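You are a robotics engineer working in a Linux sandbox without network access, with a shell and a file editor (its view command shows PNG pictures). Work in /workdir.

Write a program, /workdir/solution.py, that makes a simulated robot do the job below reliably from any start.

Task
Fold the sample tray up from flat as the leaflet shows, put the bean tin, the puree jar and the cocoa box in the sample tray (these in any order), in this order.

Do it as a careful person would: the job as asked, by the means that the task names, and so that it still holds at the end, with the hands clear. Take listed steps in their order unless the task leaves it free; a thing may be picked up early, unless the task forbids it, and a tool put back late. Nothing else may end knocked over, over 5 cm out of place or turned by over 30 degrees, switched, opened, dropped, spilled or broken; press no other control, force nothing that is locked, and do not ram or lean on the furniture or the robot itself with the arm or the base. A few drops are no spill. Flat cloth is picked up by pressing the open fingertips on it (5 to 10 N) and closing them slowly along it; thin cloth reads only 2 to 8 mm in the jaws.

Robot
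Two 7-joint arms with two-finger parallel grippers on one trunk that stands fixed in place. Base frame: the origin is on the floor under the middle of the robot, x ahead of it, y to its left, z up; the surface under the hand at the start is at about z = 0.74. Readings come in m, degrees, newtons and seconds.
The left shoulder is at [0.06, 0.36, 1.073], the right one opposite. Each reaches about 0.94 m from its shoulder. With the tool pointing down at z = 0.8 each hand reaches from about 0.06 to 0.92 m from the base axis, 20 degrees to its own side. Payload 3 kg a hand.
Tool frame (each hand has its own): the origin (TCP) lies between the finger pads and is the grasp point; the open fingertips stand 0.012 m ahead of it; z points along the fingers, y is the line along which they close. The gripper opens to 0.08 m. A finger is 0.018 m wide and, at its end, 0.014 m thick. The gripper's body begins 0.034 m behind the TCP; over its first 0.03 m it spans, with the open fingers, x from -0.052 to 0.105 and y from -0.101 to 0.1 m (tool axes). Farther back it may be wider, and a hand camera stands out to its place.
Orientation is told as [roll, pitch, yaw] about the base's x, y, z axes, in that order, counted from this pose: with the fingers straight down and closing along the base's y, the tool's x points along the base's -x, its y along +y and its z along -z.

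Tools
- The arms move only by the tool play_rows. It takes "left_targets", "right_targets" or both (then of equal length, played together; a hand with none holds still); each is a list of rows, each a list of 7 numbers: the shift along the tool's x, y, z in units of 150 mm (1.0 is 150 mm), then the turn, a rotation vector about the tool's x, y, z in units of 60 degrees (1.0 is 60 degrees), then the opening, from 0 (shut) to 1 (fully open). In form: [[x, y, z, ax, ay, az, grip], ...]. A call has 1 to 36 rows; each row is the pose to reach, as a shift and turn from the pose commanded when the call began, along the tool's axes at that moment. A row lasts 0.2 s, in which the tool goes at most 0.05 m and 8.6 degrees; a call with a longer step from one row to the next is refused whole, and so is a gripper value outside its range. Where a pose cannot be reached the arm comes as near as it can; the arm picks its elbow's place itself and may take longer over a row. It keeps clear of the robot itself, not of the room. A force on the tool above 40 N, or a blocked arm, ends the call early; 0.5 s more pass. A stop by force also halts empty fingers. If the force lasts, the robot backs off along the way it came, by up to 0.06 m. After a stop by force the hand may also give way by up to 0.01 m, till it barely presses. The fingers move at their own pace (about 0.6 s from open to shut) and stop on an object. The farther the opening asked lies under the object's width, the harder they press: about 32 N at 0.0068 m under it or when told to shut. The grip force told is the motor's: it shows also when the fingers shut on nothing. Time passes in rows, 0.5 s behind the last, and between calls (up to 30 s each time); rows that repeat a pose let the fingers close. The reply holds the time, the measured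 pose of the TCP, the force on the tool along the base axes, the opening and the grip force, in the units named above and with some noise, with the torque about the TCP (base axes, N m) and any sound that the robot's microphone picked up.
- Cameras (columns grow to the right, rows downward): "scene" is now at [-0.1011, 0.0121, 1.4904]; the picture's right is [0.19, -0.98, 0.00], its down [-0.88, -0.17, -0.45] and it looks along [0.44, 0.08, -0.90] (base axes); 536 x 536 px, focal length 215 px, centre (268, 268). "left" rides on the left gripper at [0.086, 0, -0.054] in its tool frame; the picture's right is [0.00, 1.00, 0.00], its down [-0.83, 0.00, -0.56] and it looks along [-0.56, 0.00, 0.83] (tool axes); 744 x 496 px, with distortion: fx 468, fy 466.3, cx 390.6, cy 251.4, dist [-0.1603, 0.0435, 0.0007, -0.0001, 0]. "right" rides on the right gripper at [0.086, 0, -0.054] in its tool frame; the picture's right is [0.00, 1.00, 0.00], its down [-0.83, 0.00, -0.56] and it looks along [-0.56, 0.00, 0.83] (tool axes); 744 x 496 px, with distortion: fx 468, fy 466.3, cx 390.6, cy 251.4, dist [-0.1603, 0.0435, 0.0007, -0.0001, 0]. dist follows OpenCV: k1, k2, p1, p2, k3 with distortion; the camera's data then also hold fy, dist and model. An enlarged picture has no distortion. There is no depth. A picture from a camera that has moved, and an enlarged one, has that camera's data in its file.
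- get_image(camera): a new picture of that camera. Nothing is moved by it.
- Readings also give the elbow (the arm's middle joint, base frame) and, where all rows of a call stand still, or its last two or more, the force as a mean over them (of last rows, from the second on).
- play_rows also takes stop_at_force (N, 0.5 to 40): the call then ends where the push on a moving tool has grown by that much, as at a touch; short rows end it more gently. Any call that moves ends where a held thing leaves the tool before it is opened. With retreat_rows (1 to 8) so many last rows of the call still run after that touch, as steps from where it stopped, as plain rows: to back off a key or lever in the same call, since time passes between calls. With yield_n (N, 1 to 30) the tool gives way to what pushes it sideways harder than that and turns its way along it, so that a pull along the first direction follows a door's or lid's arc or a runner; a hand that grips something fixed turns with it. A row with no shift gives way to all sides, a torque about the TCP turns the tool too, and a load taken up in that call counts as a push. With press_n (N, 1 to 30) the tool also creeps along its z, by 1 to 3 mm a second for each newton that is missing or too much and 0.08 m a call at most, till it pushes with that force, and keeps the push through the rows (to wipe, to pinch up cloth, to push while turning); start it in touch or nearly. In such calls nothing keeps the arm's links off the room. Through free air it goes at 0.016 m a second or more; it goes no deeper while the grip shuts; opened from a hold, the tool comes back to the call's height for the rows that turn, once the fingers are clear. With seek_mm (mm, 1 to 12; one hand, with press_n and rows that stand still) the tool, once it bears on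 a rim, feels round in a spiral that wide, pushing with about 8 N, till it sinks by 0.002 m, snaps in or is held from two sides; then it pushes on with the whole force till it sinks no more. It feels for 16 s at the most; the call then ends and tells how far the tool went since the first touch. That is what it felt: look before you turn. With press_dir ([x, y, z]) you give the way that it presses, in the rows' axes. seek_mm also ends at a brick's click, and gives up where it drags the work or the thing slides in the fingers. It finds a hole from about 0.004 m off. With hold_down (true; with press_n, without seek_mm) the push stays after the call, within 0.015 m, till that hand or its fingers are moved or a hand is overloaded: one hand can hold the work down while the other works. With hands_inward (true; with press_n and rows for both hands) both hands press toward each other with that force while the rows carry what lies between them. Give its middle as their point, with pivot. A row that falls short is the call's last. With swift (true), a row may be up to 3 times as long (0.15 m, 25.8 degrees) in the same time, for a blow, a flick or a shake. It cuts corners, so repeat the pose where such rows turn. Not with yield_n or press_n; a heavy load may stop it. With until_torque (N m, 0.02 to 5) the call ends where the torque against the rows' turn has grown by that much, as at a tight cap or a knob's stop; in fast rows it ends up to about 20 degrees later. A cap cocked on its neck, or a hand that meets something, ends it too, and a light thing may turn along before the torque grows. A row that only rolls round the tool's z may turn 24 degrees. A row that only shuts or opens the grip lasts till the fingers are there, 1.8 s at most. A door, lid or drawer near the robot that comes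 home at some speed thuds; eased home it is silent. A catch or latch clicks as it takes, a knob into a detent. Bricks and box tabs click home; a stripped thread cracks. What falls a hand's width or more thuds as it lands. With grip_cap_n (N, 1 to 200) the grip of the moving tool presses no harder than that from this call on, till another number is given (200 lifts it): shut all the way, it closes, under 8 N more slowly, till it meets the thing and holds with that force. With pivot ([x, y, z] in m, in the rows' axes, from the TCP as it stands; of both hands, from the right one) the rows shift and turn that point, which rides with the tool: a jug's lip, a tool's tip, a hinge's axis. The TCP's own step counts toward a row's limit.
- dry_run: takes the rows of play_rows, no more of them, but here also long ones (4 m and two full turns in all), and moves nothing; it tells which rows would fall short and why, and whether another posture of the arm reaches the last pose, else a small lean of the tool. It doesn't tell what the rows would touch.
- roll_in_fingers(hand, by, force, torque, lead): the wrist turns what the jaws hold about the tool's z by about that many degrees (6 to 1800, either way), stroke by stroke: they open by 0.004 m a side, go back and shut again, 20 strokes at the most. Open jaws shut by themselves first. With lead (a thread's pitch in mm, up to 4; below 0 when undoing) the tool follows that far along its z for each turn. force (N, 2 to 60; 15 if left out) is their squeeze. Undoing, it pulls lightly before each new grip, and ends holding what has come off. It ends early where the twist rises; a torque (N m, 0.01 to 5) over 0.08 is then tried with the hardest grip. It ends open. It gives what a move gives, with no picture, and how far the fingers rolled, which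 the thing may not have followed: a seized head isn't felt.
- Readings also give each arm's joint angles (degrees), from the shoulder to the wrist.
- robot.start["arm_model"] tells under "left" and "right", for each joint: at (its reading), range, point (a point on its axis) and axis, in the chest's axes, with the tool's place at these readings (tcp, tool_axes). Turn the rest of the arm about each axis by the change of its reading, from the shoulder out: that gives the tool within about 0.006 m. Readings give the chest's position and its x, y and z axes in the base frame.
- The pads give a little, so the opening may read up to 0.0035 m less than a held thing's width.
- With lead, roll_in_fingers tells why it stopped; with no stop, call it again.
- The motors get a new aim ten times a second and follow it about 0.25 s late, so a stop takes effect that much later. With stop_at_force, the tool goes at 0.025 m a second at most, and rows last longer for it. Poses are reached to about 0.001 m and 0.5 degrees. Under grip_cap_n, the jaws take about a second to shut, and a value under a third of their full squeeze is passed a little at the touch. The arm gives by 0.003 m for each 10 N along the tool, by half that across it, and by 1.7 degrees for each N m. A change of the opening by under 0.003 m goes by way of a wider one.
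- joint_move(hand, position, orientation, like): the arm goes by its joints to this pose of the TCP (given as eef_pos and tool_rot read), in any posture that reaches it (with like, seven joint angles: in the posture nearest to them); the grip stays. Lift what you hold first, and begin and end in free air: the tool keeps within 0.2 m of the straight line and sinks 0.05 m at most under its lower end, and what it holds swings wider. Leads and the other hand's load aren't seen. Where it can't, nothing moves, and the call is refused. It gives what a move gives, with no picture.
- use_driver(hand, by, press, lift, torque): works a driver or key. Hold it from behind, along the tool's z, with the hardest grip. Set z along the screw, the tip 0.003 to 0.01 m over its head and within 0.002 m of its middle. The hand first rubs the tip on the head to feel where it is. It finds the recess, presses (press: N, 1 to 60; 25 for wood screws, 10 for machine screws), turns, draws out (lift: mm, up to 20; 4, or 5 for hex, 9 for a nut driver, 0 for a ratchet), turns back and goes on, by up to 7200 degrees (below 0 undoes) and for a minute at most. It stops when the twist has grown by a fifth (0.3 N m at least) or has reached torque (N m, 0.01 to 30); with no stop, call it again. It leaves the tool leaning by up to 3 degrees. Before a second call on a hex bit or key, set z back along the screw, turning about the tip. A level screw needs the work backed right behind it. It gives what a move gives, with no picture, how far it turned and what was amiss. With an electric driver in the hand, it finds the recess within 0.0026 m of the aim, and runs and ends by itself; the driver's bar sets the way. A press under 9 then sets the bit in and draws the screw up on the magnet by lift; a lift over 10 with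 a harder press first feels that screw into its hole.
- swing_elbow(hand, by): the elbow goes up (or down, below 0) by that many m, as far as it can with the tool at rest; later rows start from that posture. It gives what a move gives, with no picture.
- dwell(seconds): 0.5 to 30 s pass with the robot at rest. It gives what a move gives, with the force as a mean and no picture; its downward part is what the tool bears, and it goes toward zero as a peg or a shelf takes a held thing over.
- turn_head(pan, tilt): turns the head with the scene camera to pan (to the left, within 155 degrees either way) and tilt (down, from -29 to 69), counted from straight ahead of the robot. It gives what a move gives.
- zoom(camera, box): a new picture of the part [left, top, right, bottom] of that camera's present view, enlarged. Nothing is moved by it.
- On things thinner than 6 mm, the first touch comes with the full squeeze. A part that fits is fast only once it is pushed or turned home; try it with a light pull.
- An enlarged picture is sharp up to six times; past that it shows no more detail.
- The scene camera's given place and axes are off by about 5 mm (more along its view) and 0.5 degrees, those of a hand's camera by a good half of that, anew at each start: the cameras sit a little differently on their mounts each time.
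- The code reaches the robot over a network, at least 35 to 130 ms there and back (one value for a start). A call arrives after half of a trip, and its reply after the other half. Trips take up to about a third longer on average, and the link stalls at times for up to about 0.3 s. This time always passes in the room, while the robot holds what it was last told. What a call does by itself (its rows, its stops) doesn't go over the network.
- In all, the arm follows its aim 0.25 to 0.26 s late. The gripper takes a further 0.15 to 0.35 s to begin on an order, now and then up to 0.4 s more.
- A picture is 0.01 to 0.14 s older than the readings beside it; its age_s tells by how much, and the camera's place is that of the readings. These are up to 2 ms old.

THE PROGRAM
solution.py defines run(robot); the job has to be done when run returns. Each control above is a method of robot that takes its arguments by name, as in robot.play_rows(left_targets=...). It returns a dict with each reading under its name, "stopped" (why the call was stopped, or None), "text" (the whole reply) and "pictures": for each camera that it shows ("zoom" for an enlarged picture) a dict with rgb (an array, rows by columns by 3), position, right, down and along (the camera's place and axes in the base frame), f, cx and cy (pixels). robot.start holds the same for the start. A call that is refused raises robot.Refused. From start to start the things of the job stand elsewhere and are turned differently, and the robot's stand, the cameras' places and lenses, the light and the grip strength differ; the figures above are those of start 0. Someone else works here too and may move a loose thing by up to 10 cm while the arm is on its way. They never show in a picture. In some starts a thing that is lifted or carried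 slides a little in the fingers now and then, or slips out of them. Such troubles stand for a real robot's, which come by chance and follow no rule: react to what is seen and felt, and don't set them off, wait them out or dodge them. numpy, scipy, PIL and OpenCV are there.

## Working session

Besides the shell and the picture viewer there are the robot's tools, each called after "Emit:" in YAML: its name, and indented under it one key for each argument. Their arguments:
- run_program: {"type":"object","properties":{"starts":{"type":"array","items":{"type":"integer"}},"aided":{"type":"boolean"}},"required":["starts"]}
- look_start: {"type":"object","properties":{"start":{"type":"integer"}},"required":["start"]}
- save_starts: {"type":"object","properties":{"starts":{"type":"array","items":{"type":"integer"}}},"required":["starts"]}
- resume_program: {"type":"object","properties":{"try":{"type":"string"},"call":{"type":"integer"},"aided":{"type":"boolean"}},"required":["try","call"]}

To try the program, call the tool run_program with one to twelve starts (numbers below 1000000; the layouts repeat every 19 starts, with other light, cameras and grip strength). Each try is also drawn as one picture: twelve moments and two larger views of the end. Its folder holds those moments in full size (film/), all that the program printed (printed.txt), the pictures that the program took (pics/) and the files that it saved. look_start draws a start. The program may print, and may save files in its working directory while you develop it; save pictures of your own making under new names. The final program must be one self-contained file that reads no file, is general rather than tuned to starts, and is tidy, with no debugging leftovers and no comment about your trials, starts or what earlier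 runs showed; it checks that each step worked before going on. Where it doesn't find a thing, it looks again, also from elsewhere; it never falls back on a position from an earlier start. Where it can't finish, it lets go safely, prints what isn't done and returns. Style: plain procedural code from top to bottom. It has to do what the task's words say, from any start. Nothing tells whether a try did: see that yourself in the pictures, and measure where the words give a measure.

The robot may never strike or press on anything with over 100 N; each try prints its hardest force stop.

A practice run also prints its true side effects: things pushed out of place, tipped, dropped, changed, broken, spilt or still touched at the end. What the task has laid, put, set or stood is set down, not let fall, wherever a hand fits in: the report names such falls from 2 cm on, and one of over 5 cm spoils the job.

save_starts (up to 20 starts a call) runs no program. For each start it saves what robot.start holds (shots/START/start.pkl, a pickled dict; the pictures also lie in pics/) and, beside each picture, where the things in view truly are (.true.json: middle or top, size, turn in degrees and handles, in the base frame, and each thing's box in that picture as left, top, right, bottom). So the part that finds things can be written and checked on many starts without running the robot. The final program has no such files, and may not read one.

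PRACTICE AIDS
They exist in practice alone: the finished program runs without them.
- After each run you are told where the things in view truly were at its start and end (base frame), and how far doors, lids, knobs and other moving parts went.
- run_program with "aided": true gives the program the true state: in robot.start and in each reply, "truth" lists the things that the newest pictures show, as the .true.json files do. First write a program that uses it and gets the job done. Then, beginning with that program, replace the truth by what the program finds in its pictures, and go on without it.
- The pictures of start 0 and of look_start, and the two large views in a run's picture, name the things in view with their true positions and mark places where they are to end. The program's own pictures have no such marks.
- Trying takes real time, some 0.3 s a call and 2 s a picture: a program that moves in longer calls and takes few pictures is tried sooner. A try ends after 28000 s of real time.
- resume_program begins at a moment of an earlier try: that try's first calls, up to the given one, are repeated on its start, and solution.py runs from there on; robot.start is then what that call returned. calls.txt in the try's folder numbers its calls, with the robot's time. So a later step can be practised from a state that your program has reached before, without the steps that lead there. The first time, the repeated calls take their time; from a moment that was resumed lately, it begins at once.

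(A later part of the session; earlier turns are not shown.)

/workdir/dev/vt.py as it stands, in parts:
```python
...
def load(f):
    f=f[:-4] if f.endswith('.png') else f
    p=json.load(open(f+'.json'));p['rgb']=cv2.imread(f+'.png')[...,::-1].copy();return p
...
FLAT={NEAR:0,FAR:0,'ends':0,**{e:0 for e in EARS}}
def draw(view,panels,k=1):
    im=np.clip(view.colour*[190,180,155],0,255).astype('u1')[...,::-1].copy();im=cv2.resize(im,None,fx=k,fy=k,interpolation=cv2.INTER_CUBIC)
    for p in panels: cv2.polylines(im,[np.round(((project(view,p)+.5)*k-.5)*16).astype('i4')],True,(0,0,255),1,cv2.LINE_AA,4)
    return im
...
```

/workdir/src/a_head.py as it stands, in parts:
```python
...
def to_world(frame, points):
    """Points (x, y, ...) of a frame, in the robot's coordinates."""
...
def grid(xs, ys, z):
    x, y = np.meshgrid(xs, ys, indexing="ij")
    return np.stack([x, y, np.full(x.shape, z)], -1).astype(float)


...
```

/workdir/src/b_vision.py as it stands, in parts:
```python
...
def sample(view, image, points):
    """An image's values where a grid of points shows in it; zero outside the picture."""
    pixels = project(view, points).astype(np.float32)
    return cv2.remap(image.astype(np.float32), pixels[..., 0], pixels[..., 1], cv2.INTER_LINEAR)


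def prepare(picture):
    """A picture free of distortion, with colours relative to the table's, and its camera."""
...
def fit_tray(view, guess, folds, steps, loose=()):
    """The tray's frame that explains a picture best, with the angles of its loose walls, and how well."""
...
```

```bash
cd /workdir; cat dev/f2.py; cat dev/e13.py dev/e14.py; cat dev/mont.py dev/vt.py
```

```text
def longwall(sx,peak=147):
    h='right';R=O(90);d=(-sx,0,0);off=lead(R,d);y=-65
    def pt(x,z,y=y): return tip(sx*x,y,z,R,0,off)
    mv(h,[pt(135,90,-90),pt(135,15)],hold=2);gg(h,pt(134,3))
    touch(h);z0=where(h,off)[2]
    mv(h,rel(h,(0,0,1.5)),hold=3)
    hold('left',22)
    mv(h,rel(h,(-sx*(abs(where(h,off)[0])-124),0,0)),step=0.002)
    for i in range(25):
        z=where(h,off)[2]
        mv(h,rel(h,(-sx*0.6*(z<z0+1),0,-0.4*(z>z0+0.6)+0.3*(F(h)[2]>1.5))),hold=2)
        if F(h)[0]*sx-0.8*max(F(h)[2],0)>3 and where(h,off)[2]<z0+0.8: break
    x,_,z=where(h,off);shift(x-sx*123,0)
    p=S['cmd'][h][0]
    rr=lambda a:np.interp(a,[0,15,45,60,75,90],[57,55,53.5,51,47,45])
    mv(h,[(p+D(-sx*(57-rr(a)*cs(a)[0]),0,rr(a)*cs(a)[1])/1000,None,None) for a in list(np.arange(1,10,1.5))+list(np.arange(11,84,3))],hold=2)
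    hsee('left','mid')
    if max(ang('bw')*(sx<0),ang('fw')*(sx>0))<60: raise Abort('lost')
    mv(h,[pt(67+45*cs(a)[0],1+45*cs(a)[1]) for a in np.linspace(90,peak,12)])
    dwell(12);hsee('left','peak')
    mv(h,[pt(67+45*cs(a)[0],1+45*cs(a)[1]) for a in np.linspace(peak,70,8)]+[pt(85,90,-90)])
    sync(h);hsee('right','rel')
def carry(c,psi):
    h='right';R=O(90)
    mv(h,tip(-68,0,90,R,0.5));gg(h,tip(-68,0,25,R,0.5))
    mv(h,(None,None,0),hold=3)
    mv(h,tip(-68,0,27,R,0))
    setframe(V(*c,0.74),psi);R=O(90)
    gg(h,tip(-68,0,27,R,0),step=0.012,turn=3);gg(h,tip(-68,0,25,R,0))
    mv(h,(None,None,0.5),hold=2);gg(h,tip(-68,0,90,R,0.5));hsee(h)
def ear(sx,sy,peak=150,r=40,z=36):
    h='left' if sy>0 else 'right';R=O(-90*sy)
    def pt(a,zz=z):
        c,s=cs(a);n=V(sx*c,sy*s);u=V(-sx*s,sy*c)
        q=V(sx*66.5,sy*103.5)+r*u+n*1+V(14*np.sign(n[0])*min(1,abs(c)*5),9*np.sign(n[1])*min(1,abs(s)*5))
        return tip(q[0],q[1],zz,R,0)
    mv(h,pt(-25,85),hold=2);gg(h,pt(-25))
    mv(h,[pt(a) for a in np.linspace(-20,peak,34)],step=0.008)
    dwell(12);hsee(h,'peak')
    mv(h,[pt(a) for a in np.linspace(peak,70,10)])
    mv(h,pt(70,85));hsee(h,'rel')
HS=(('left',1),('right',-1))
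def both(path,**k):
    """path of (corner y, z, grip, corner offset)"""
    R=O(0)
    return move(**{h:[tip(0,sy*y,z,R,g,lead(R,(0,-sy,0),o)) for y,z,g,o in path] for h,sy in HS},**k)
def both_see(tag):
    pic('left');hsee('right',tag)
def ends():
    R=O(0);z0={}
    both([(235,100,1,54)]);both([(235,15,1,54)]);both([(228,3,1,54)],hold=1)
    for h,sy in HS:
        sync(h);touch(h);z0[h]=where(h,lead(R,(0,-sy,0),54))[2];mv(h,rel(h,(0,0,0.4)))
    move(**{h:rel(h,(0,sy*(224-abs(where(h,lead(R,(0,-sy,0),54))[1])),0)) for h,sy in HS},step=0.0006)
    for i in range(25):
        move(**{h:rel(h,(0,-sy*0.3,-0.4*(where(h,lead(R,(0,-sy,0),54))[2]>z0[h]+0.6)+0.3*(F(h)[2]>1.5))) for h,sy in HS},hold=2)
        if sum(sy*F(h)[1]-0.8*max(F(h)[2],0) for h,sy in HS)/2>2: break
    shift(0,sum(where(h,lead(R,(0,-sy,0),54))[1] for h,sy in HS)/2);both_see('pre')
    rr=lambda a:np.interp(a,[0,15,45,60,75],[60,58.3,56,54,50])
    move(**{h:[(S['cmd'][h][0]+D(0,-sy*(60-rr(a)*cs(a)[0]),rr(a)*cs(a)[1])/1000,None,None) for a in list(np.arange(1,10,1.5))+list(np.arange(12,76,3))] for h,sy in HS},hold=2)
    both_see('lift')
    if ang('liw')+ang('lwt')<40: raise Abort('lost')
    both([(161,62,1,54),(140,76,1,54)],step=0.005);both_see('a')
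    both([(110,80,1,54)],step=0.005);both_see('b')
    both([(85,78,1,54)],step=0.005);both_see('c')
    both([(65,72,1,54),(52,63,1,54)],step=0.004);both_see('d')
    both([(106,47,1,0)],step=0.004);both_see('e')
    both([(106,47,g,0) for g in(0.9,0.8,0.7,0.62)]);both([(106,20,0.62,0)],step=0.004);both_see('f')
    both([(105,20,g,0) for g in(0.5,0.4,0.3,0.22)],hold=2);both_see('g')
    both([(104,20,g,0) for g in(0.15,0.08,0)],hold=3);both_see('h')
    both([(104,20,0.4,0)],hold=3);both([(104,100,0.4,0)]);both_see('i')
def drag(c,psi,n=10):
    Y=112
    go(**{h:tip(0,sy*Y,60,O(0),1) for h,sy in HS});go(**{h:tip(0,sy*Y,6,O(0),1) for h,sy in HS})
    for h,sy in HS: touch(h,step=0.001)
    move(**{h:rel(h,(0,0,-n*0.3)) for h,sy in HS},step=0.0006,hold=3)
    c0,p0=S['c'].copy(),S['psi'];st={h:list(S['cmd'][h]) for h,sy in HS};c=V(*c,0.74)
    for a,b in((0,.33),(.33,.66),(.66,1)):
        move(**{h:[(c0+(c-c0)*t+rot('z',(psi-p0)*t)@(st[h][0]-c0),rot('z',(psi-p0)*t)@st[h][1],None) for t in np.linspace(a,b,11)[1:]] for h,sy in HS},step=0.006,hold=2)
        hsee('left')
    setframe(c,psi)
    go(**{h:rel(h,(0,0,40)) for h,sy in HS});hsee('left')
def view(h,X,H,tilt=15):
    R=rot('y',tilt)@R0;al=R@V(-0.56,0,0.83)
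    gg(h,(V(X[0],X[1],0.74)+al*H/al[2]-R@V(0.086,0,-0.054),R,1),hold=2);return pic(h)
def main(robot):
    init(robot)
    go(left=(V(0.35,0.42,1.08),R0,1),right=(V(0.35,-0.42,1.08),R0,1))
    head(0,50);truthframe()
    for b in([100,120,436,340],[100,150,270,320],[266,150,436,320]): call('zoom',camera='scene',box=b)
    T=dict(S['T'])
    view('left',T['bean tin']['centre'],0.22,0);view('left',S['c'],0.32)
    gg('left',(V(0.4,0.35,1.0),R0,1))
    view('right',T['puree jar']['centre'],0.22,0);view('right',T['cocoa box']['centre'],0.22,0)
    view('right',S['c'],0.32);truthframe()
    gg('right',(V(0.5,-0.2,0.95),R0,1))
    drag((0.62,0.04),0)
    go(left=(V(0.35,0.42,1.08),R0,1),right=(V(0.35,-0.42,1.08),R0,1));see()
def drag(c,psi,n,rows):
    Y=112
    go(**{h:tip(0,sy*Y,40,O(0),1) for h,sy in HS});go(**{h:tip(0,sy*Y,6,O(0),1) for h,sy in HS})
    for h,sy in HS: touch(h,step=0.001)
    move(**{h:rel(h,(0,0,-n)) for h,sy in HS},step=0.0006,hold=3)
    c0,p0=S['c'].copy(),S['psi'];st={h:list(S['cmd'][h]) for h,sy in HS};c=V(*c,0.74)
    move(**{h:[(c0+(c-c0)*t+rot('z',(psi-p0)*t)@(st[h][0]-c0),rot('z',(psi-p0)*t)@st[h][1],None) for t in np.linspace(0,1,rows+1)[1:]] for h,sy in HS},hold=2)
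    go(**{h:rel(h,(0,0,40)) for h,sy in HS});hsee('left');log('WANT',c,psi);truthframe()
def main(robot):
    resumed(robot,(0.695,0.114),-32,1,1)
    gg('right',(V(0.5,-0.2,0.95),R0,1))
    drag((0.62,0.02),0,6,30)
    drag((0.67,0.10),-25,6,90)
    drag((0.62,0.02),0,6,10)
    drag((0.67,0.10),-25,3,90)
    drag((0.60,0.02),3,3,10)
    go(left=(V(0.35,0.42,1.08),R0,1),right=(V(0.35,-0.42,1.08),R0,1));see()
import sys,glob,os
from PIL import Image,ImageDraw
run=sys.argv[1]
if run=='last': run=sorted(glob.glob('/workdir/runs/*'))[-1]
else: run=glob.glob(f'/workdir/runs/{run}*')[0]
pat=sys.argv[2] if len(sys.argv)>2 else 'zoom'
w=int(sys.argv[3]) if len(sys.argv)>3 else 400
cols=int(sys.argv[4]) if len(sys.argv)>4 else 4
lo=int(sys.argv[5]) if len(sys.argv)>5 else 1
hi=int(sys.argv[6]) if len(sys.argv)>6 else 9999
fs=[f for f in sorted(glob.glob(run+'/pics/*.png')) if any(p in os.path.basename(f) for p in pat.split(',')) and lo<=int(os.path.basename(f).split('_')[0])<=hi]
ims=[Image.open(f) for f in fs]
ims=[i.resize((w,int(w*i.height/i.width)),Image.LANCZOS) for i in ims]
h=max(i.height for i in ims)
W=Image.new('RGB',(w*min(cols,len(ims)),h*((len(ims)+cols-1)//cols)))
for k,(f,i) in enumerate(zip(fs,ims)):
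    ImageDraw.Draw(i).text((3,3),os.path.basename(f)[:-4],fill=(255,255,0)); W.paste(i,(w*(k%cols),h*(k//cols)))
W.save('/tmp/a.png');print(run,len(ims),W.size)
import json,glob,pickle,time,sys,numpy as np,cv2
exec(open('/workdir/src/a_head.py').read()+open('/workdir/src/b_vision.py').read())
def load(f):
    f=f[:-4] if f.endswith('.png') else f
    p=json.load(open(f+'.json'));p['rgb']=cv2.imread(f+'.png')[...,::-1].copy();return p
def truth(s):
    T={}
    for f in glob.glob(f'/workdir/shots/{s}/pics/*.true.json'):
        t=json.load(open(f));t=t['things'] if isinstance(t,dict) else t
        for x in t:T[x['name']]=x
    return T
FLAT={NEAR:0,FAR:0,'ends':0,**{e:0 for e in EARS}}
def draw(view,panels,k=1):
    im=np.clip(view.colour*[190,180,155],0,255).astype('u1')[...,::-1].copy();im=cv2.resize(im,None,fx=k,fy=k,interpolation=cv2.INTER_CUBIC)
    for p in panels: cv2.polylines(im,[np.round(((project(view,p)+.5)*k-.5)*16).astype('i4')],True,(0,0,255),1,cv2.LINE_AA,4)
    return im
def terr(T,n,f,per=180):
    if f is None: return 'NONE'
    t=T[n];return '%.0f,%.0f'%(f[0]-t['centre'][0]*1e3,f[1]-t['centre'][1]*1e3)+(',%.1f'%wrap(f[2]-t['yaw']+90,per) if n in('sample tray','cocoa box') else '')
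```

```bash
cd /workdir; sed -n '240,270p' runs/041_start19/log.txt | cut -c1-260; ls runs/041_start19/pics | tail -24;  ls runs/041_start19/film; tail -30 runs/041_start19/calls.txt | cut -c1-200; cat runs/041_start19/printed.txt
```

```text
#208 lift_flaps<close_ends l [1.2 229.9 49.0] F [0.5 1.0 0.6] g79.6 r [-0.9 -230.4 49.5] F [-0.0 -1.1 1.2] g79.8 t495
#209 lift_flaps<close_ends get_image left
#210 lift_flaps<close_ends get_image right
DONE lift_flaps 210 None
#211 roll_flaps<close_ends l [1.1 138.8 78.2] F [0.0 0.3 0.1] g79.9 r [-0.0 -139.9 78.2] F [-0.2 -0.6 -0.4] g79.8 t500
#212 roll_flaps<close_ends l [2.1 103.8 39.5] F [-0.8 0.4 10.1] g79.9 r [0.4 -103.8 36.1] F [1.5 -0.0 2.3] g79.9 t505
#213 roll_flaps<close_ends l [1.0 103.7 18.2] F [-0.2 -0.2 -0.4] g12.3 r [-0.5 -103.4 18.3] F [0.9 -0.2 -0.8] g12.1 t508
#214 press_tabs<close_ends l [1.0 103.8 17.2] F [-0.8 0.5 0.0] g12.3 r [-0.6 -103.4 17.4] F [-0.1 0.4 -0.4] g12.1 t510
#215 press_tabs<close_ends l [1.7 104.2 16.1] F [-0.3 0.6 0.5] g1.9 r [-0.1 -103.3 16.4] F [0.6 -1.3 1.3] g1.9 t513
#216 press_tabs<close_ends l [1.2 103.5 14.8] F [-0.6 2.0 4.5] g2.1 r [-0.1 -103.1 15.0] F [-0.9 -0.8 3.5] g1.9 t515
#217 press_tabs<close_ends l [0.8 103.7 13.8] F [-2.3 3.1 7.1] g2.1 r [-0.2 -102.7 14.0] F [-0.5 -1.9 4.2] g2.1 t517
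#218 press_tabs<close_ends l [1.2 103.6 12.8] F [-2.6 4.6 8.5] g2.1 r [0.3 -102.2 12.6] F [-0.6 -2.4 4.5] g2.5 t519
#219 press_tabs<close_ends l [1.2 103.3 11.5] F [-1.6 5.5 9.5] g2.1 r [0.6 -101.8 11.5] F [1.3 -2.0 5.0] g2.6 t521
#220 press_tabs<close_ends l [1.7 104.0 9.7] F [-1.3 5.1 6.6] g1.9 r [0.8 -101.8 9.9] F [2.1 -2.6 8.4] g2.8 t522
#221 press_tabs<close_ends l [1.6 104.0 8.0] F [-1.4 5.2 8.0] g1.9 r [1.6 -102.0 8.4] F [2.7 -1.9 7.6] g2.8 t524
#222 press_tabs<close_ends l [1.8 103.6 6.6] F [0.9 4.5 8.6] g1.9 r [1.2 -102.2 7.4] F [2.3 -2.4 7.3] g2.8 t526
#223 press_tabs<close_ends l [1.6 103.6 5.0] F [2.4 4.3 7.4] g1.9 r [1.1 -102.5 5.0] F [1.9 -2.2 7.3] g2.8 t528
#224 press_tabs<close_ends l [1.9 103.5 2.9] F [0.4 4.7 8.8] g1.9 r [1.1 -102.8 3.3] F [1.6 -3.2 6.3] g2.8 t530
#225 press_tabs<close_ends l [1.6 102.5 2.4] F [-4.5 7.8 17.3] g2.1 r [-0.0 -103.3 2.2] F [-0.7 -3.9 10.8] g2.7 t532
#226 press_tabs<close_ends l [0.8 102.9 2.3] F [-1.0 1.9 1.1] g2.3 r [-0.2 -103.5 2.2] F [0.9 -1.4 0.5] g2.6 stopped in row 5 (left hand): F passed its limit at 40 N (the readings are from after the stop); the commanded pose is now the measured one t533
RAISE press_tabs stopped in row 5 (left hand): the force on the tool passed its limit at 40 N (the readings are from after the stop); the commanded pose is now the measured one
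#227 travel<park l [-78.0 477.0 318.6] F [-0.6 1.0 -0.4] g80.1 r [-90.7 -483.0 320.8] F [-0.2 -0.1 0.2] g79.9 t538
END 227 cpu 14.6
211_scene.json
211_scene.png
212_zoom.json
212_zoom.png
213_zoom.json
213_zoom.png
214_zoom.json
214_zoom.png
216_right.json
216_right.png
226_scene.json
226_scene.png
227_zoom.json
227_zoom.png
228_zoom.json
228_zoom.png
229_zoom.json
229_zoom.png
231_left.json
231_left.png
246_left.json
246_left.png
247_right.json
247_right.png
00_0s.png
01_18s.png
02_49s.png
03_71s.png
04_107s.png
05_134s.png
06_191s.png
07_233s.png
08_331s.png
09_426s.png
10_510s.png
11_538s.png
198 473.7 s play_rows
199 474.5 s play_rows
200 478.1 s play_rows
201 478.9 s play_rows
202 482.2 s play_rows
203 483.4 s play_rows
204 484.6 s play_rows
205 485.8 s play_rows
206 487.0 s play_rows
207 488.2 s play_rows
208 494.9 s play_rows
209 495.0 s get_image
210 495.1 s get_image
211 500.5 s play_rows
212 504.8 s play_rows
213 508.4 s play_rows
214 509.8 s play_rows
215 512.7 s play_rows
216 515.1 s play_rows
217 517.0 s play_rows
218 518.8 s play_rows
219 520.6 s play_rows
220 522.4 s play_rows
221 524.2 s play_rows
222 526.0 s play_rows
223 527.9 s play_rows
224 529.7 s play_rows
225 531.6 s play_rows
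226 533.1 s play_rows
227 537.5 s play_rows
Raising a long wall: stopped in row 3 (left hand): the force on the tool passed its limit at 40 N (the readings are from after the stop); the commanded pose is now the measured one.
Stopped: stopped in row 5 (left hand): the force on the tool passed its limit at 40 N (the readings are from after the stop); the commanded pose is now the measured one.
```

View /workdir/runs/041_start19/film.png

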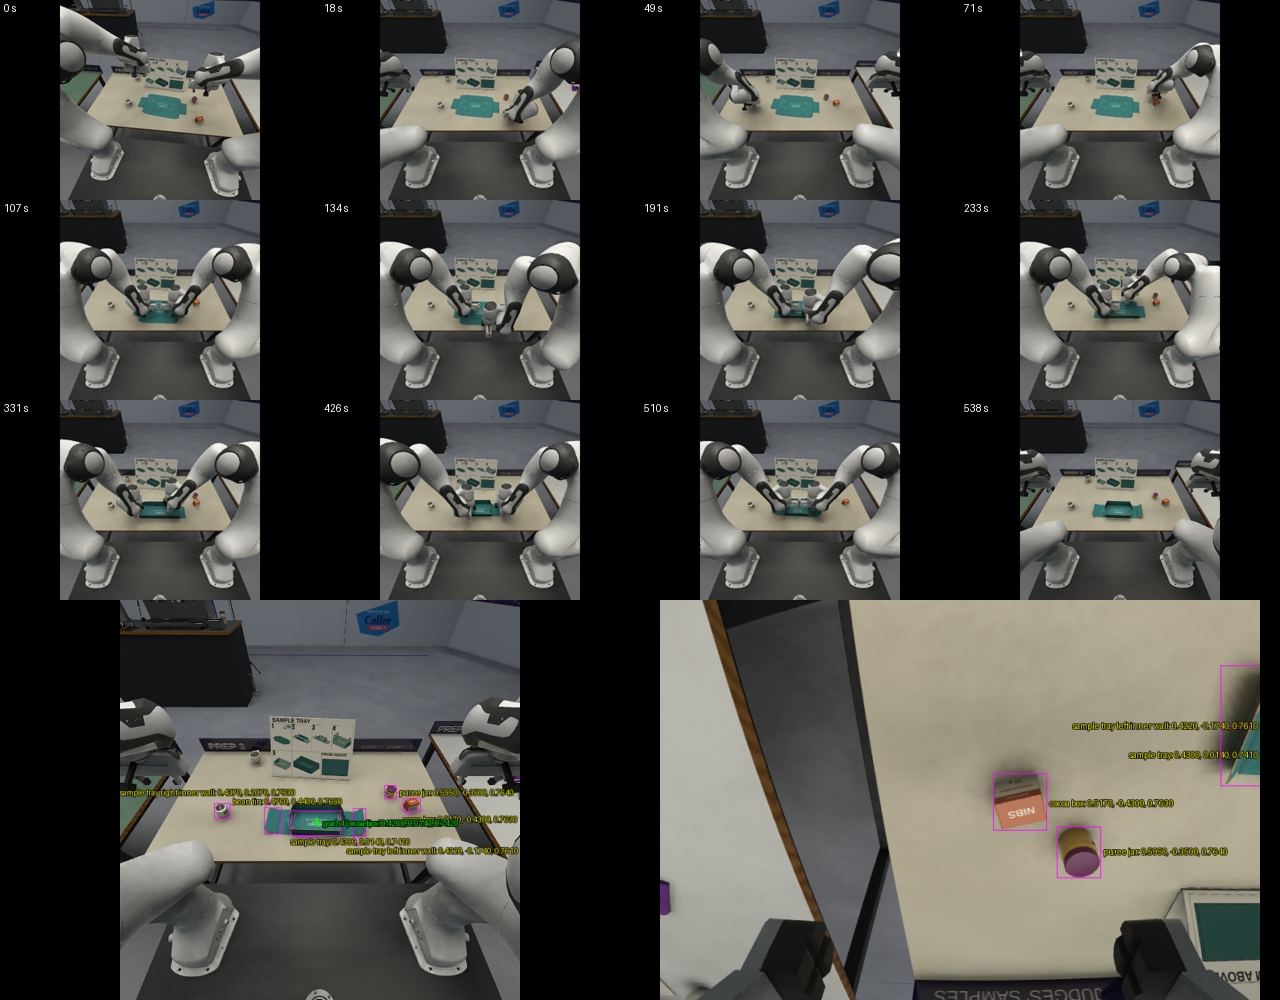

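```bash
cd /workdir; python3 dev/mont.py 041 left,right 640 2 231 247; grep -E "^#(1[0-9][0-9]) " runs/028_start0/log.txt | tail -40 | cut -c1-250
```

```text
/workdir/runs/041_start19 3 (1280, 852)
```

View /tmp/a.png

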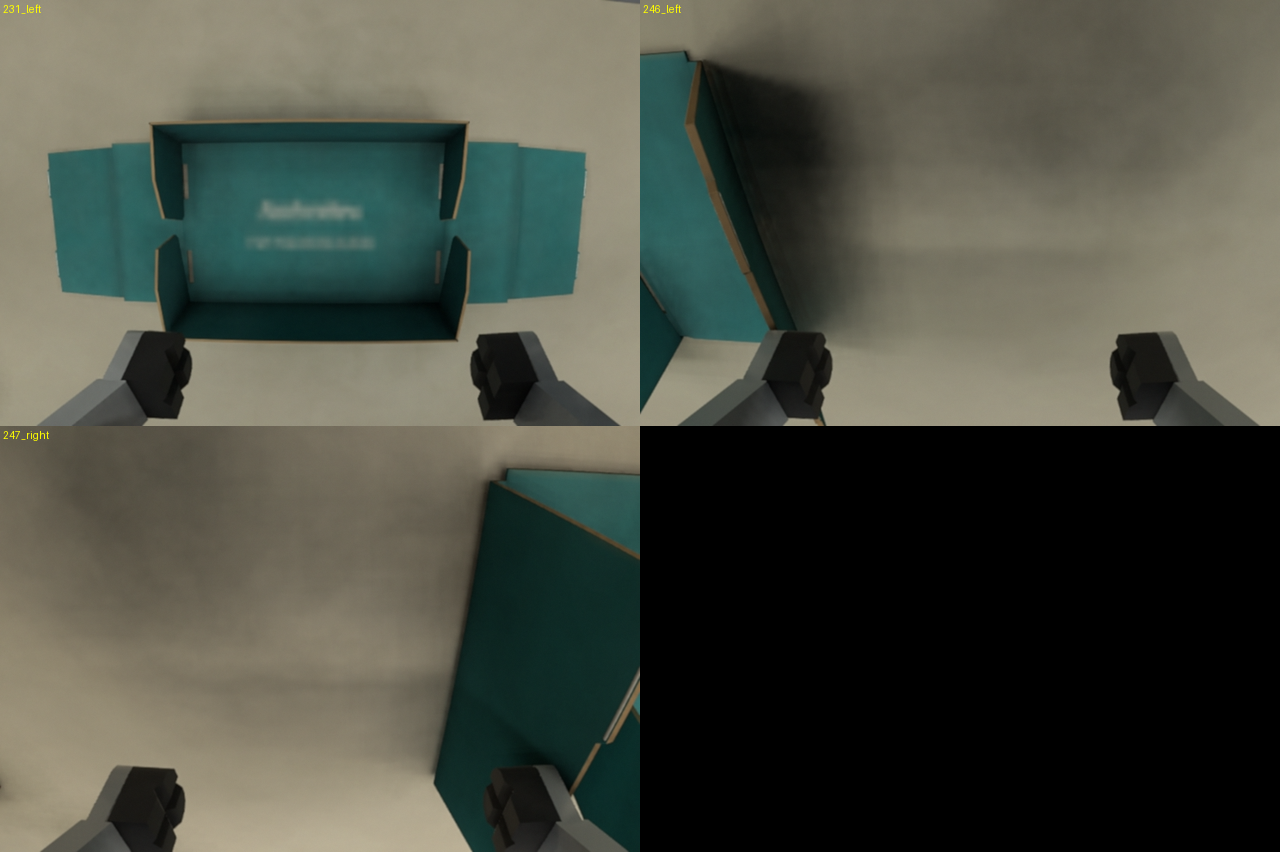

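```bash
cd /workdir; for r in runs/02[5-9]* runs/03[0-3]*; do echo $r $(ls $r | tr '\n' ' '); done; cat dev/show.sh; tail -60 runs/030_start0/log.txt 2>/dev/null | cut -c1-220
```

```text
runs/025_start0 calls.txt film film.png log.txt pics printed.txt solution.py
runs/026_start0 calls.txt film film.png log.txt pics printed.txt solution.py
runs/027_start0 calls.txt film film.png log.txt pics printed.txt solution.py
runs/028_start0 calls.txt film film.png log.txt pics printed.txt solution.py
runs/029_start0 calls.txt film film.png log.txt pics printed.txt solution.py
runs/030_start0 calls.txt film film.png log.txt pics printed.txt solution.py
runs/031_start0 calls.txt film film.png log.txt pics printed.txt solution.py
runs/032_start0 calls.txt film film.png log.txt pics printed.txt solution.py
runs/033_start0 calls.txt film film.png log.txt pics printed.txt solution.py
#!/bin/bash
cd /workdir; r=$(ls -d runs/* | tail -1); grep -E "${G:-.}" $r/log.txt | cut -c1-${C:-260}; python3 dev/mont.py last "${@}"
frame [0.456 0.0395 0.74] 0.1
#1 l [-1.0 103.7 34.6] e1.3 F [0.6 -0.3 1.0] g79.8 r [0.4 -104.1 35.9] e1.1 F [-0.3 -0.5 1.2] g80.1
SEE 3 e bw=81 fw=83 lbe=90 liw=114 low=90 lwt=10 rbe=90 rfe=90 riw=117 row=90 rwt=10 [0.456 0.038 0.741] 90.0 0
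#4 l [-0.9 103.7 17.1] e1.5 F [0.2 -2.6 -0.7] g12.0 r [0.3 -104.4 18.5] e0.6 F [0.2 1.7 -0.2] g11.8
SEE 6 f bw=84 fw=84 lbe=90 liw=127 low=90 lwt=48 rbe=90 rfe=90 riw=127 row=90 rwt=50 [0.456 0.039 0.743] 90.0 0
#7 l [-0.8 103.5 17.7] e0.9 F [-0.8 -0.3 -0.4] g8.4 r [0.2 -103.9 17.4] e0.6 F [0.0 1.7 0.0] g7.0
SEE 9 g bw=84 fw=84 lbe=90 liw=125 low=90 lwt=53 rbe=90 rfe=90 riw=126 row=90 rwt=53 [0.456 0.039 0.743] 90.0 0
#10 l [-1.1 103.4 15.4] e1.3 F [1.0 -0.6 -0.3] g8.3 r [0.2 -103.9 15.5] e0.6 F [-1.0 0.0 0.6] g6.8
SEE 12 16 bw=84 fw=84 lbe=90 liw=125 low=90 lwt=54 rbe=90 rfe=90 riw=125 row=90 rwt=53 [0.456 0.039 0.741] 90.0 0
#13 l [-1.1 103.3 15.3] e1.5 F [-0.8 0.3 2.7] g8.3 r [0.1 -103.9 15.5] e1.0 F [-1.1 -0.6 3.7] g6.8
SEE 15 14.5 bw=84 fw=84 lbe=90 liw=125 low=90 lwt=54 rbe=90 rfe=90 riw=125 row=90 rwt=53 [0.456 0.039 0.741] 90.0 0
#16 l [-0.8 103.4 15.2] e2.4 F [1.0 -1.7 7.1] g8.3 r [0.3 -103.9 15.5] e2.5 F [-0.1 -1.5 5.7] g6.7
SEE 18 13 bw=84 fw=84 lbe=90 liw=124 low=90 lwt=55 rbe=90 rfe=90 riw=125 row=90 rwt=54 [0.456 0.039 0.741] 90.0 0
#19 l [-0.6 103.1 14.9] e3.6 F [-4.0 1.2 10.0] g7.7 r [0.4 -103.8 15.4] e3.9 F [-2.1 -1.8 7.1] g6.7
SEE 21 11.5 bw=84 fw=84 lbe=90 liw=124 low=90 lwt=55 rbe=90 rfe=90 riw=121 row=90 rwt=57 [0.456 0.039 0.741] 90.0 0
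#22 l [-0.2 102.9 14.7] e4.8 F [-1.5 -0.4 11.2] g7.7 r [0.6 -103.8 15.0] e5.0 F [-3.0 -2.8 12.2] g7.1
SEE 24 10 bw=84 fw=84 lbe=90 liw=118 low=90 lwt=61 rbe=90 rfe=90 riw=115 row=90 rwt=64 [0.456 0.039 0.741] 90.0 0
#25 l [0.1 103.2 14.6] e4.7 F [0.4 1.2 8.7] g5.8 r [0.9 -104.0 14.8] e4.9 F [-3.9 -3.3 14.3] g6.0
SEE 27 pinch bw=84 fw=84 lbe=90 liw=116 low=90 lwt=64 rbe=90 rfe=90 riw=114 row=90 rwt=66 [0.456 0.039 0.741] 90.0 0
#28 l [-0.1 103.3 15.0] e5.1 F [0.3 0.5 1.3] g39.9 r [0.7 -103.9 15.3] e5.3 F [0.3 -1.0 1.6] g39.8
SEE 30 open bw=84 fw=84 lbe=90 liw=106 low=90 lwt=54 rbe=90 rfe=90 riw=104 row=90 rwt=56 [0.456 0.039 0.741] 90.0 0
#31 l [-0.5 103.2 15.2] e1.2 F [-0.3 0.1 -0.5] g39.9 r [-0.3 -103.9 15.4] e0.7 F [-0.5 0.8 0.3] g39.8
SEE 33 up bw=84 fw=84 lbe=89 liw=106 low=89 lwt=53 rbe=89 rfe=89 riw=104 row=89 rwt=55 [0.456 0.039 0.741] 90.0 0
```

```bash
cd /workdir; tail -60 runs/029_start0/log.txt | cut -c1-200; cat dev/e9.py dev/e10.py dev/e11.py dev/e12.py
```

```text
frame [0.456 0.041 0.74] 0.1
#1 l [0.0 288.7 98.6] e1.4 F [0.4 0.1 0.5] g79.8 r [0.3 -290.6 101.9] e2.5 F [-0.4 -0.7 -0.4] g80.1
#2 l [-0.9 289.3 13.7] e1.6 F [-0.1 -0.3 -0.2] g79.8 r [-1.0 -291.7 18.0] e4.2 F [-0.5 -0.1 0.0] g80.1
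#3 l [-0.9 282.7 3.2] e1.2 F [-1.0 0.4 -0.6] g79.8 r [-0.8 -283.9 5.9] e3.6 F [-0.9 0.0 -0.6] g80.1
#4 l [0.3 283.0 0.3] e12.2 F [-0.3 0.4 -0.3] g79.8 stopped in row 1
#5 l [0.3 283.0 0.3] e0.4 F [0.2 -0.9 0.6] g79.8
#6 r [-0.7 -283.9 0.4] e9.6 F [-0.3 0.5 0.3] g80.1 stopped in row 1
#7 r [-0.6 -283.9 0.5] e0.3 F [0.1 0.2 1.0] g80.1
#8 l [0.3 277.4 0.3] e0.7 F [-0.5 -0.2 1.9] g79.8 r [-0.4 -278.5 0.3] e0.8 F [-0.4 0.0 -0.5] g80.1
#9 l [0.3 277.3 0.3] e0.8 F [0.3 -1.0 0.1] g79.8 r [-0.5 -277.8 0.4] e0.5 F [0.0 0.0 -0.2] g80.1
#10 l [0.3 277.3 0.3] e0.7 F [-0.0 -0.4 0.5] g79.8 r [-0.5 -277.8 0.4] e0.6 F [0.3 0.9 0.4] g80.1
#11 l [0.5 276.6 0.4] e0.8 F [-0.4 1.7 0.0] g79.9 r [-0.5 -278.1 0.4] e1.1 F [-0.3 -2.2 0.4] g79.7
#12 l [0.4 277.1 0.5] e0.6 F [0.2 0.7 0.8] g79.8 r [-0.5 -277.3 0.4] e0.7 F [0.1 -2.0 -0.2] g79.6
#13 l [0.4 277.1 0.5] e0.8 F [0.0 1.5 0.5] g79.8 r [-0.5 -277.4 0.4] e1.0 F [-0.3 -1.9 0.4] g79.6
#14 l [0.4 276.8 0.5] e0.8 F [0.4 3.2 0.0] g79.6 r [-0.6 -277.3 0.8] e1.1 F [0.4 -3.9 0.4] g79.6
shift 0.0 -0.25
SEE 16 pre bw=82 fw=83 lbe=86 lfe=87 rbe=85 rfe=89 [0.456 0.041 0.741] 90.0 0
#17 l [0.5 229.2 49.1] e0.3 F [-0.8 0.6 0.5] g80.0 r [-0.3 -229.0 49.6] e0.7 F [-1.2 -1.3 1.5] g79.9
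SEE 19 lift bw=82 fw=83 lbe=86 lfe=87 liw=72 lwt=11 rbe=85 rfe=89 riw=72 rwt=11 [0.456 0.041 0.741] 90.0 0
#20 l [-0.2 194.0 76.2] e0.3 F [-0.6 0.5 0.4] g80.0 r [-0.5 -194.8 76.4] e1.0 F [-0.2 -1.1 -0.2] g79.9
SEE 22 a bw=82 fw=83 lbe=86 lfe=87 liw=76 low=31 lwt=11 rbe=85 rfe=89 riw=76 row=26 rwt=11 [0.455 0.038 0.742] 90.0 1
#23 l [0.2 163.7 78.8] e1.2 F [0.0 0.6 0.3] g80.0 r [0.1 -163.8 79.6] e0.4 F [0.7 -0.9 0.5] g79.9
SEE 25 b bw=82 fw=83 lbe=86 lfe=87 liw=82 low=50 lwt=10 rbe=85 rfe=89 riw=81 row=47 rwt=11 [0.456 0.038 0.741] 90.0 0
#26 l [0.3 138.2 77.8] e0.8 F [-1.3 1.0 0.6] g80.0 r [0.3 -139.3 78.8] e0.9 F [-0.7 -0.9 0.1] g79.9
SEE 28 c bw=82 fw=83 lbe=86 lfe=87 liw=80 low=68 lwt=10 rbe=85 rfe=89 riw=81 row=65 rwt=10 [0.456 0.037 0.741] 91.0 0
#29 l [0.8 106.1 63.1] e0.8 F [-1.1 0.4 1.0] g80.1 r [-0.0 -106.3 63.5] e0.6 F [-0.5 -0.3 0.7] g79.9
SEE 31 d bw=81 fw=83 lbe=90 lfe=87 liw=80 low=90 lwt=10 rbe=90 rfe=89 riw=82 row=90 rwt=9 [0.456 0.038 0.741] 90.0 0
#32 l [-0.7 105.1 45.8] e1.6 F [-1.1 0.0 0.7] g80.1 r [0.2 -106.2 48.0] e1.1 F [0.5 -0.8 0.7] g80.0
SEE 34 e bw=81 fw=83 lbe=90 lfe=87 liw=101 low=90 lwt=11 rbe=90 rfe=89 riw=105 row=90 rwt=10 [0.456 0.038 0.741] 90.0 0
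#35 l [-0.4 104.3 47.5] e1.8 F [-0.8 -4.1 2.1] g50.1 r [0.2 -105.0 48.4] e1.6 F [0.0 4.9 1.7] g49.9
#36 l [0.6 104.7 20.3] e1.5 F [-0.9 -1.1 1.9] g49.5 r [0.4 -105.9 21.1] e1.2 F [-0.1 0.7 1.6] g49.3
SEE 38 f bw=84 fw=84 lbe=90 lfe=87 liw=139 low=90 lwt=12 rbe=90 rfe=89 riw=138 row=90 rwt=15 [0.456 0.039 0.741] 90.0 0
#39 l [-0.3 103.8 19.9] e1.3 F [0.8 -3.9 0.1] g18.3 r [-0.2 -104.9 20.4] e0.4 F [0.3 3.4 -0.1] g17.7
SEE 41 g bw=85 fw=85 lbe=90 lfe=87 liw=130 low=90 lwt=41 rbe=90 rfe=89 riw=130 row=90 rwt=44 [0.455 0.039 0.745] 90.0 1
#42 l [0.1 102.7 20.4] e1.3 F [0.8 -3.4 0.4] g5.7 r [0.1 -104.3 20.2] e0.4 F [-0.8 3.5 -0.9] g5.5
SEE 44 h bw=85 fw=85 lbe=90 lfe=87 liw=126 low=90 lwt=53 rbe=90 rfe=89 riw=125 row=90 rwt=54 [0.456 0.04 0.746] 90.0 1
#45 l [0.0 102.6 20.0] e1.4 F [0.6 -1.1 -0.4] g31.7 r [-0.2 -104.3 19.9] e0.4 F [-0.2 0.4 -0.1] g31.9
#46 l [0.0 103.7 98.9] e1.1 F [0.1 -0.4 -1.2] g31.8 r [0.4 -104.0 99.8] e0.5 F [0.2 1.6 -1.2] g32.3
SEE 48 i bw=85 fw=85 lbe=90 lfe=87 liw=120 low=89 lwt=39 rbe=90 rfe=89 riw=121 row=90 rwt=40 [0.447 0.04 0.817] 90.0 23
SEE 50  bw=85 fw=85 lbe=90 lfe=87 liw=120 low=89 lwt=39 rbe=90 rfe=89 riw=121 row=90 rwt=40 [0.447 0.04 0.817] 90.0 23
def main(robot):
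    init(robot);truthframe();head(0,50)
    go(left=tip(0,100,40,O(0),1),right=tip(-150,-200,120,O(90),0))
    go(left=tip(0,100,5,O(0),1))
    longwall(-1)
    go(left=tip(0,100,90,O(0),1));go(left=tip(0,220,120,O(0),1));hsee('left');truthframe()
    carry((0.46,0.04),0);truthframe()
    go(left=tip(0,100,90,O(0),1),right=tip(130,-120,120,O(90),0))
    go(left=tip(0,100,5,O(0),1))
    longwall(1);truthframe()
    ear(1,-1);ear(-1,-1)
    go(left=tip(0,100,90,O(0),1),right=tip(0,-160,90,O(90),1))
    go(left=tip(0,160,100,O(-90),0));hsee('left');truthframe()
    go(right=tip(0,-155,5,O(90),1));hold('right',15)
    ear(1,1);ear(-1,1)
    go(right=tip(0,-200,100,O(90),1));hsee('right');truthframe()
    ends();see()
def main(robot):
    resumed(robot,(0.456,0.041),0.1,1,1)
    ends();see()
def main(robot):
    resumed(robot,(0.456,0.0395),0.1,1,1)
    both([(104.5,35,1,0)],step=0.004);both_see('e')
    both([(104.5,z,g,0) for z,g in((30,0.9),(26,0.8),(23,0.68),(20,0.55),(19,0.42),(18,0.3),(18,0.22),(18,0.15))],hold=3);both_see('f')
    both([(104,18,0.09,0)],hold=4);both_see('g')
    for z in(16,14.5,13,11.5,10):
        both([(104,z,0.09,0)],step=0.0005,hold=2);both_see(z)
        if F('left')[2]>12: break
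    both([(104,z,0,0)],hold=4);both_see('pinch')
    both([(104,z,0.5,0)],hold=4);both_see('open')
    both([(104,z+6,0.5,0)],hold=2);both_see('up')
def main(robot):
    resumed(robot,(0.4565,0.0398),0.1,0.09,0.09)
    both([(103.7,16,0.11,0)],hold=2)
    both([(103.7,16,0,0)],hold=8,grip_cap_n=5);both_see('s')
    for y,z in((103.5,13),(103.2,11),(103,9.5),(103,8),(103,7),(103,6),(103,5),(103,4)):
        both([(y,z,0,0)],step=0.0005,hold=2);both_see(z)
        if max(F('left')[2],F('right')[2])>28: break
    both([(y,z,0.5,0)],hold=4);both_see('open')
    both([(104,30,0.5,0)],hold=2);both_see('up')
```

```bash
cd /workdir; grep -E "^INSPECT" runs/041_start19/log.txt; ls runs/041_start19/pics/*left.png | tr '\n' ' '; grep -E "meet_edge" runs/041_start19/log.txt | awk '{print $1,$3,$4,$5,$6,$8,$9,$10}' | head -24 | tr '\n' ';'
cat > /tmp/t2.py <<'E'
exec(open('/workdir/dev/vt.py').read())
ims=[]
for f in sorted(glob.glob('/workdir/runs/041_start19/pics/*left.png'))[-5:-1]:
    v=prepare(load(f))
    w=v.colour[...,0]-v.colour[...,2]
    t=cv2.morphologyEx(w,cv2.MORPH_TOPHAT,np.ones((9,9)))
    ims.append(np.hstack([draw(v,[])[80:420,30:720],cv2.cvtColor(np.clip(t*900,0,255).astype('u1'),cv2.COLOR_GRAY2BGR)[80:420,30:720]]))
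cv2.imwrite('/tmp/a.png',np.vstack(ims[1:]))
E
python3 /tmp/t2.py
```

```text
INSPECT 68 [422.3 0.2 -1.4] [0 0 0 0 0 0 0] TRUE [418 0 -1.0] 
INSPECT 82 [424.3 0.2 -0.9] [0 0 0 0 0 0 0] TRUE [420 0 -1.0] 
INSPECT 89 [424.3 0.1 -0.9] [0 0 0 0 0 0 0] TRUE [420 0 -1.0] 
INSPECT 109 [423.6 -0.9 -0.2] [100 4 0 0 0 0 0] TRUE [425 -1 0.0] bw=86
INSPECT 116 [424.4 -0.9 -0.1] [100 3 0 0 0 0 0] TRUE [425 -1 0.0] bw=86
INSPECT 141 [427.0 -1.4 -0.6] [88 90 0 0 0 0 0] TRUE [424 -2 -1.0] bw=86 fw=86
INSPECT 148 [423.7 -1.3 -0.8] [100 86 0 0 0 0 0] TRUE [424 -2 -1.0] bw=86 fw=86
INSPECT 162 [428.2 4.7 2.4] [89 75 0 87 87 0 0] TRUE [435 6 3.0] bw=76 fw=82 lbe=94 lfe=86
INSPECT 195 [444.1 4.1 0.8] [82 86 0 87 87 87 87] TRUE [441 4 1.0] bw=78 fw=83 lbe=94 lfe=86 rbe=96 rfe=83
runs/041_start19/pics/000_left.png runs/041_start19/pics/030_left.png runs/041_start19/pics/084_left.png runs/041_start19/pics/102_left.png runs/041_start19/pics/109_left.png runs/041_start19/pics/133_left.png runs/041_start19/pics/141_left.png runs/041_start19/pics/170_left.png runs/041_start19/pics/177_left.png runs/041_start19/pics/194_left.png runs/041_start19/pics/231_left.png runs/041_start19/pics/246_left.png #77 r [-140.9 -67.7 1.0] [0.0 -0.4 -0.9];#78 r [-140.5 -67.8 1.1] [-1.6 0.3 0.4];#79 r [-140.2 -67.5 0.8] [-2.8 -1.0 2.5];#80 r [-139.1 -67.9 0.7] [-0.9 -0.6 0.9];#96 r [-140.8 -64.3 1.2] [0.3 -0.1 -0.7];#97 r [-139.9 -64.8 0.5] [-0.1 -0.1 -0.2];#98 r [-139.5 -65.0 0.5] [-2.9 -0.9 -1.1];#99 r [-139.2 -65.1 0.3] [-1.8 -1.0 1.1];#100 r [-138.4 -65.2 0.3] [-3.0 -1.7 0.2];#101 r [-138.4 -65.2 0.3] [-2.9 -2.1 0.9];#102 r [-138.3 -65.2 0.3] [-5.0 -2.7 1.1];#123 r [141.2 -64.8 2.0] [0.5 0.0 -0.4];#124 r [140.8 -64.7 1.3] [-0.8 0.3 -0.2];#125 r [140.6 -64.7 0.4] [0.0 -0.3 0.4];#126 r [140.4 -64.7 0.8] [0.2 -0.4 0.6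];#127 r [139.2 -64.5 0.9] [-0.8 -0.2 -0.1];#128 r [139.2 -64.5 0.9] [-0.5 -0.5 0.3];#129 r [139.2 -64.5 0.9] [0.7 -0.6 0.0];#130 r [137.4 -64.7 0.5] [-0.8 -1.0 -0.8];#131 r [136.9 -64.8 0.9] [1.3 -0.4 -0.1];#132 r [136.9 -64.8 0.9] [0.1 0.0 -0.5];#133 r [136.6 -64.9 1.4] [2.6 0.3 -0.2];#134 r [136.5 -64.9 1.1] [3.7 0.7 -0.6];#203 l [1.3 277.8 0.9] [0.6 -0.0 -1.3];
```

View /tmp/a.png

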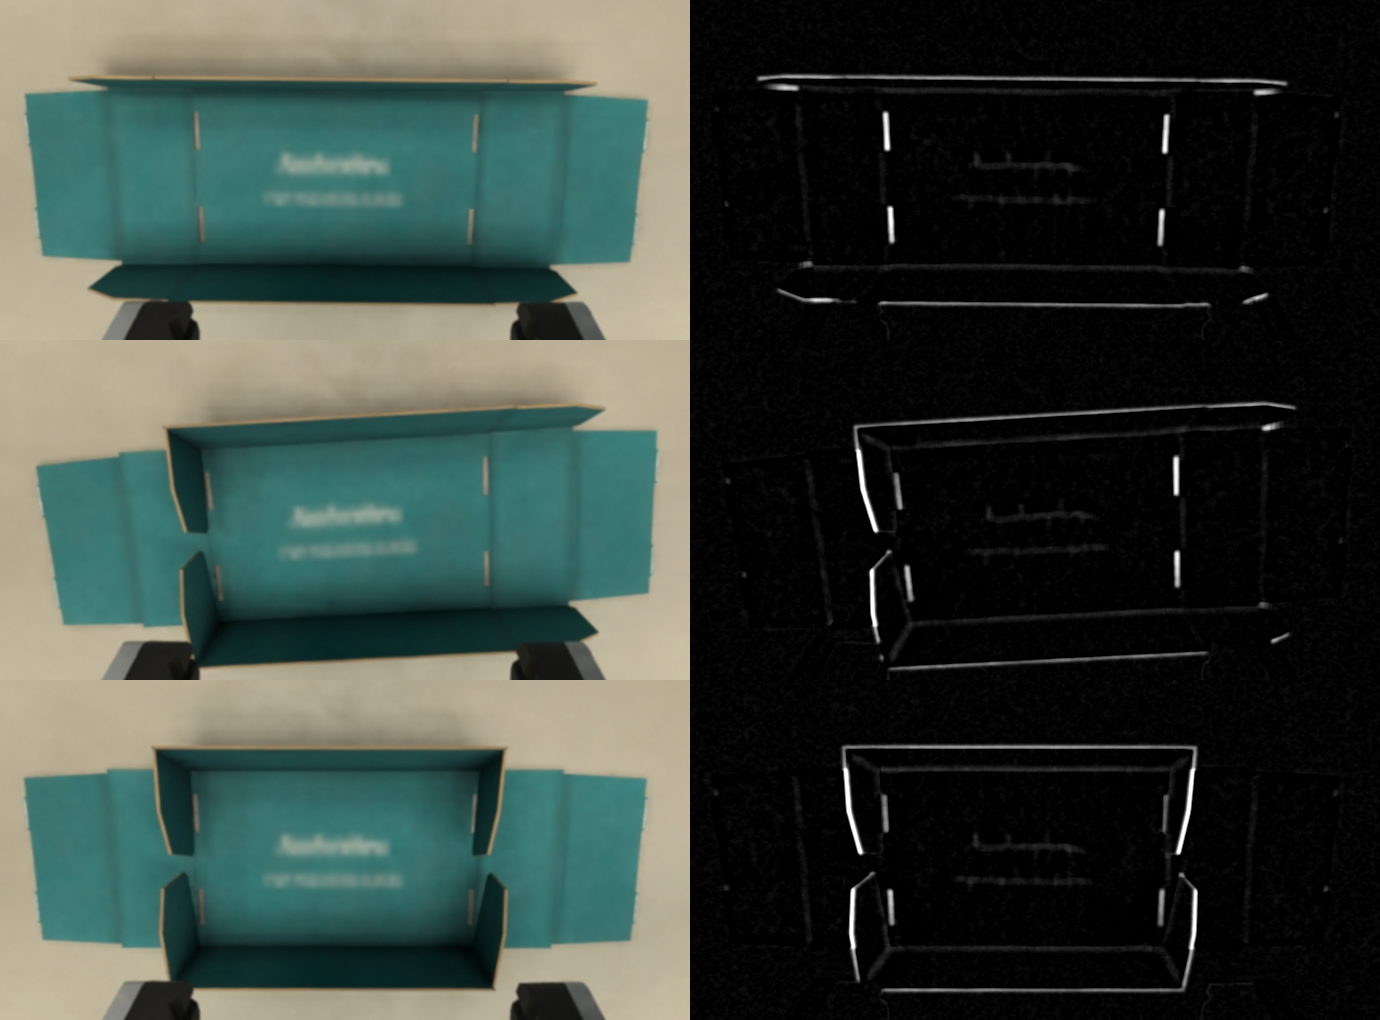

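```bash
cd /workdir; cp -r src src_v1; cat > /tmp/t3.py <<'E'
exec(open('/workdir/dev/vt.py').read())
v=prepare(load('/workdir/runs/041_start19/pics/102_left'))
fr,fo,m=fit_tray(v,np.array([424,0,-1.]),FLAT,(8,4,2,1,.5));print(fr,m)
w=v.colour[...,0]-v.colour[...,2]
t=cv2.morphologyEx(w,cv2.MORPH_TOPHAT,np.ones((9,9)))
xs=np.arange(-60,60,.5)
for e in(-1,1):
    ys=e*np.arange(90,110,.25)
    s=sample(v,t,to_world(fr,grid(xs,ys,2)))
    print(ys[s.sum(0).argmax()],xs[np.nonzero(np.diff(s.max(1)>0.15))[0]])
E
python3 /tmp/t3.py; python3 -c "
from PIL import Image
import json
im=Image.open('/workdir/runs/033_start0/pics/'+sorted(__import__('os').listdir('/workdir/runs/033_start0/pics'))[-1]);print(im.size)"; ls runs/033_start0/film; cat dev/e12b.py
```

```text
[424.5   0.5  -1. ] 0.9408891558345893
-100.75 [-50.  -22.   19.5  47.5]
99.75 [-50.  -22.   20.   47.5]
(744, 496)
00_300s.png
01_300s.png
02_300s.png
03_317s.png
04_317s.png
05_317s.png
06_317s.png
07_317s.png
08_317s.png
09_325s.png
10_325s.png
11_325s.png
def main(robot):
    resumed(robot,(0.458,0.040),0.1,0,0)
    move(left=(None,None,0.15),right=(None,None,0.15),hold=3);both_see('o1')
    move(left=(None,None,0.5),right=(None,None,0.5),hold=3);both_see('o2')
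    both([(104,30,0.5,0)],hold=2);both_see('up')
    log(S['r']['text'])
```

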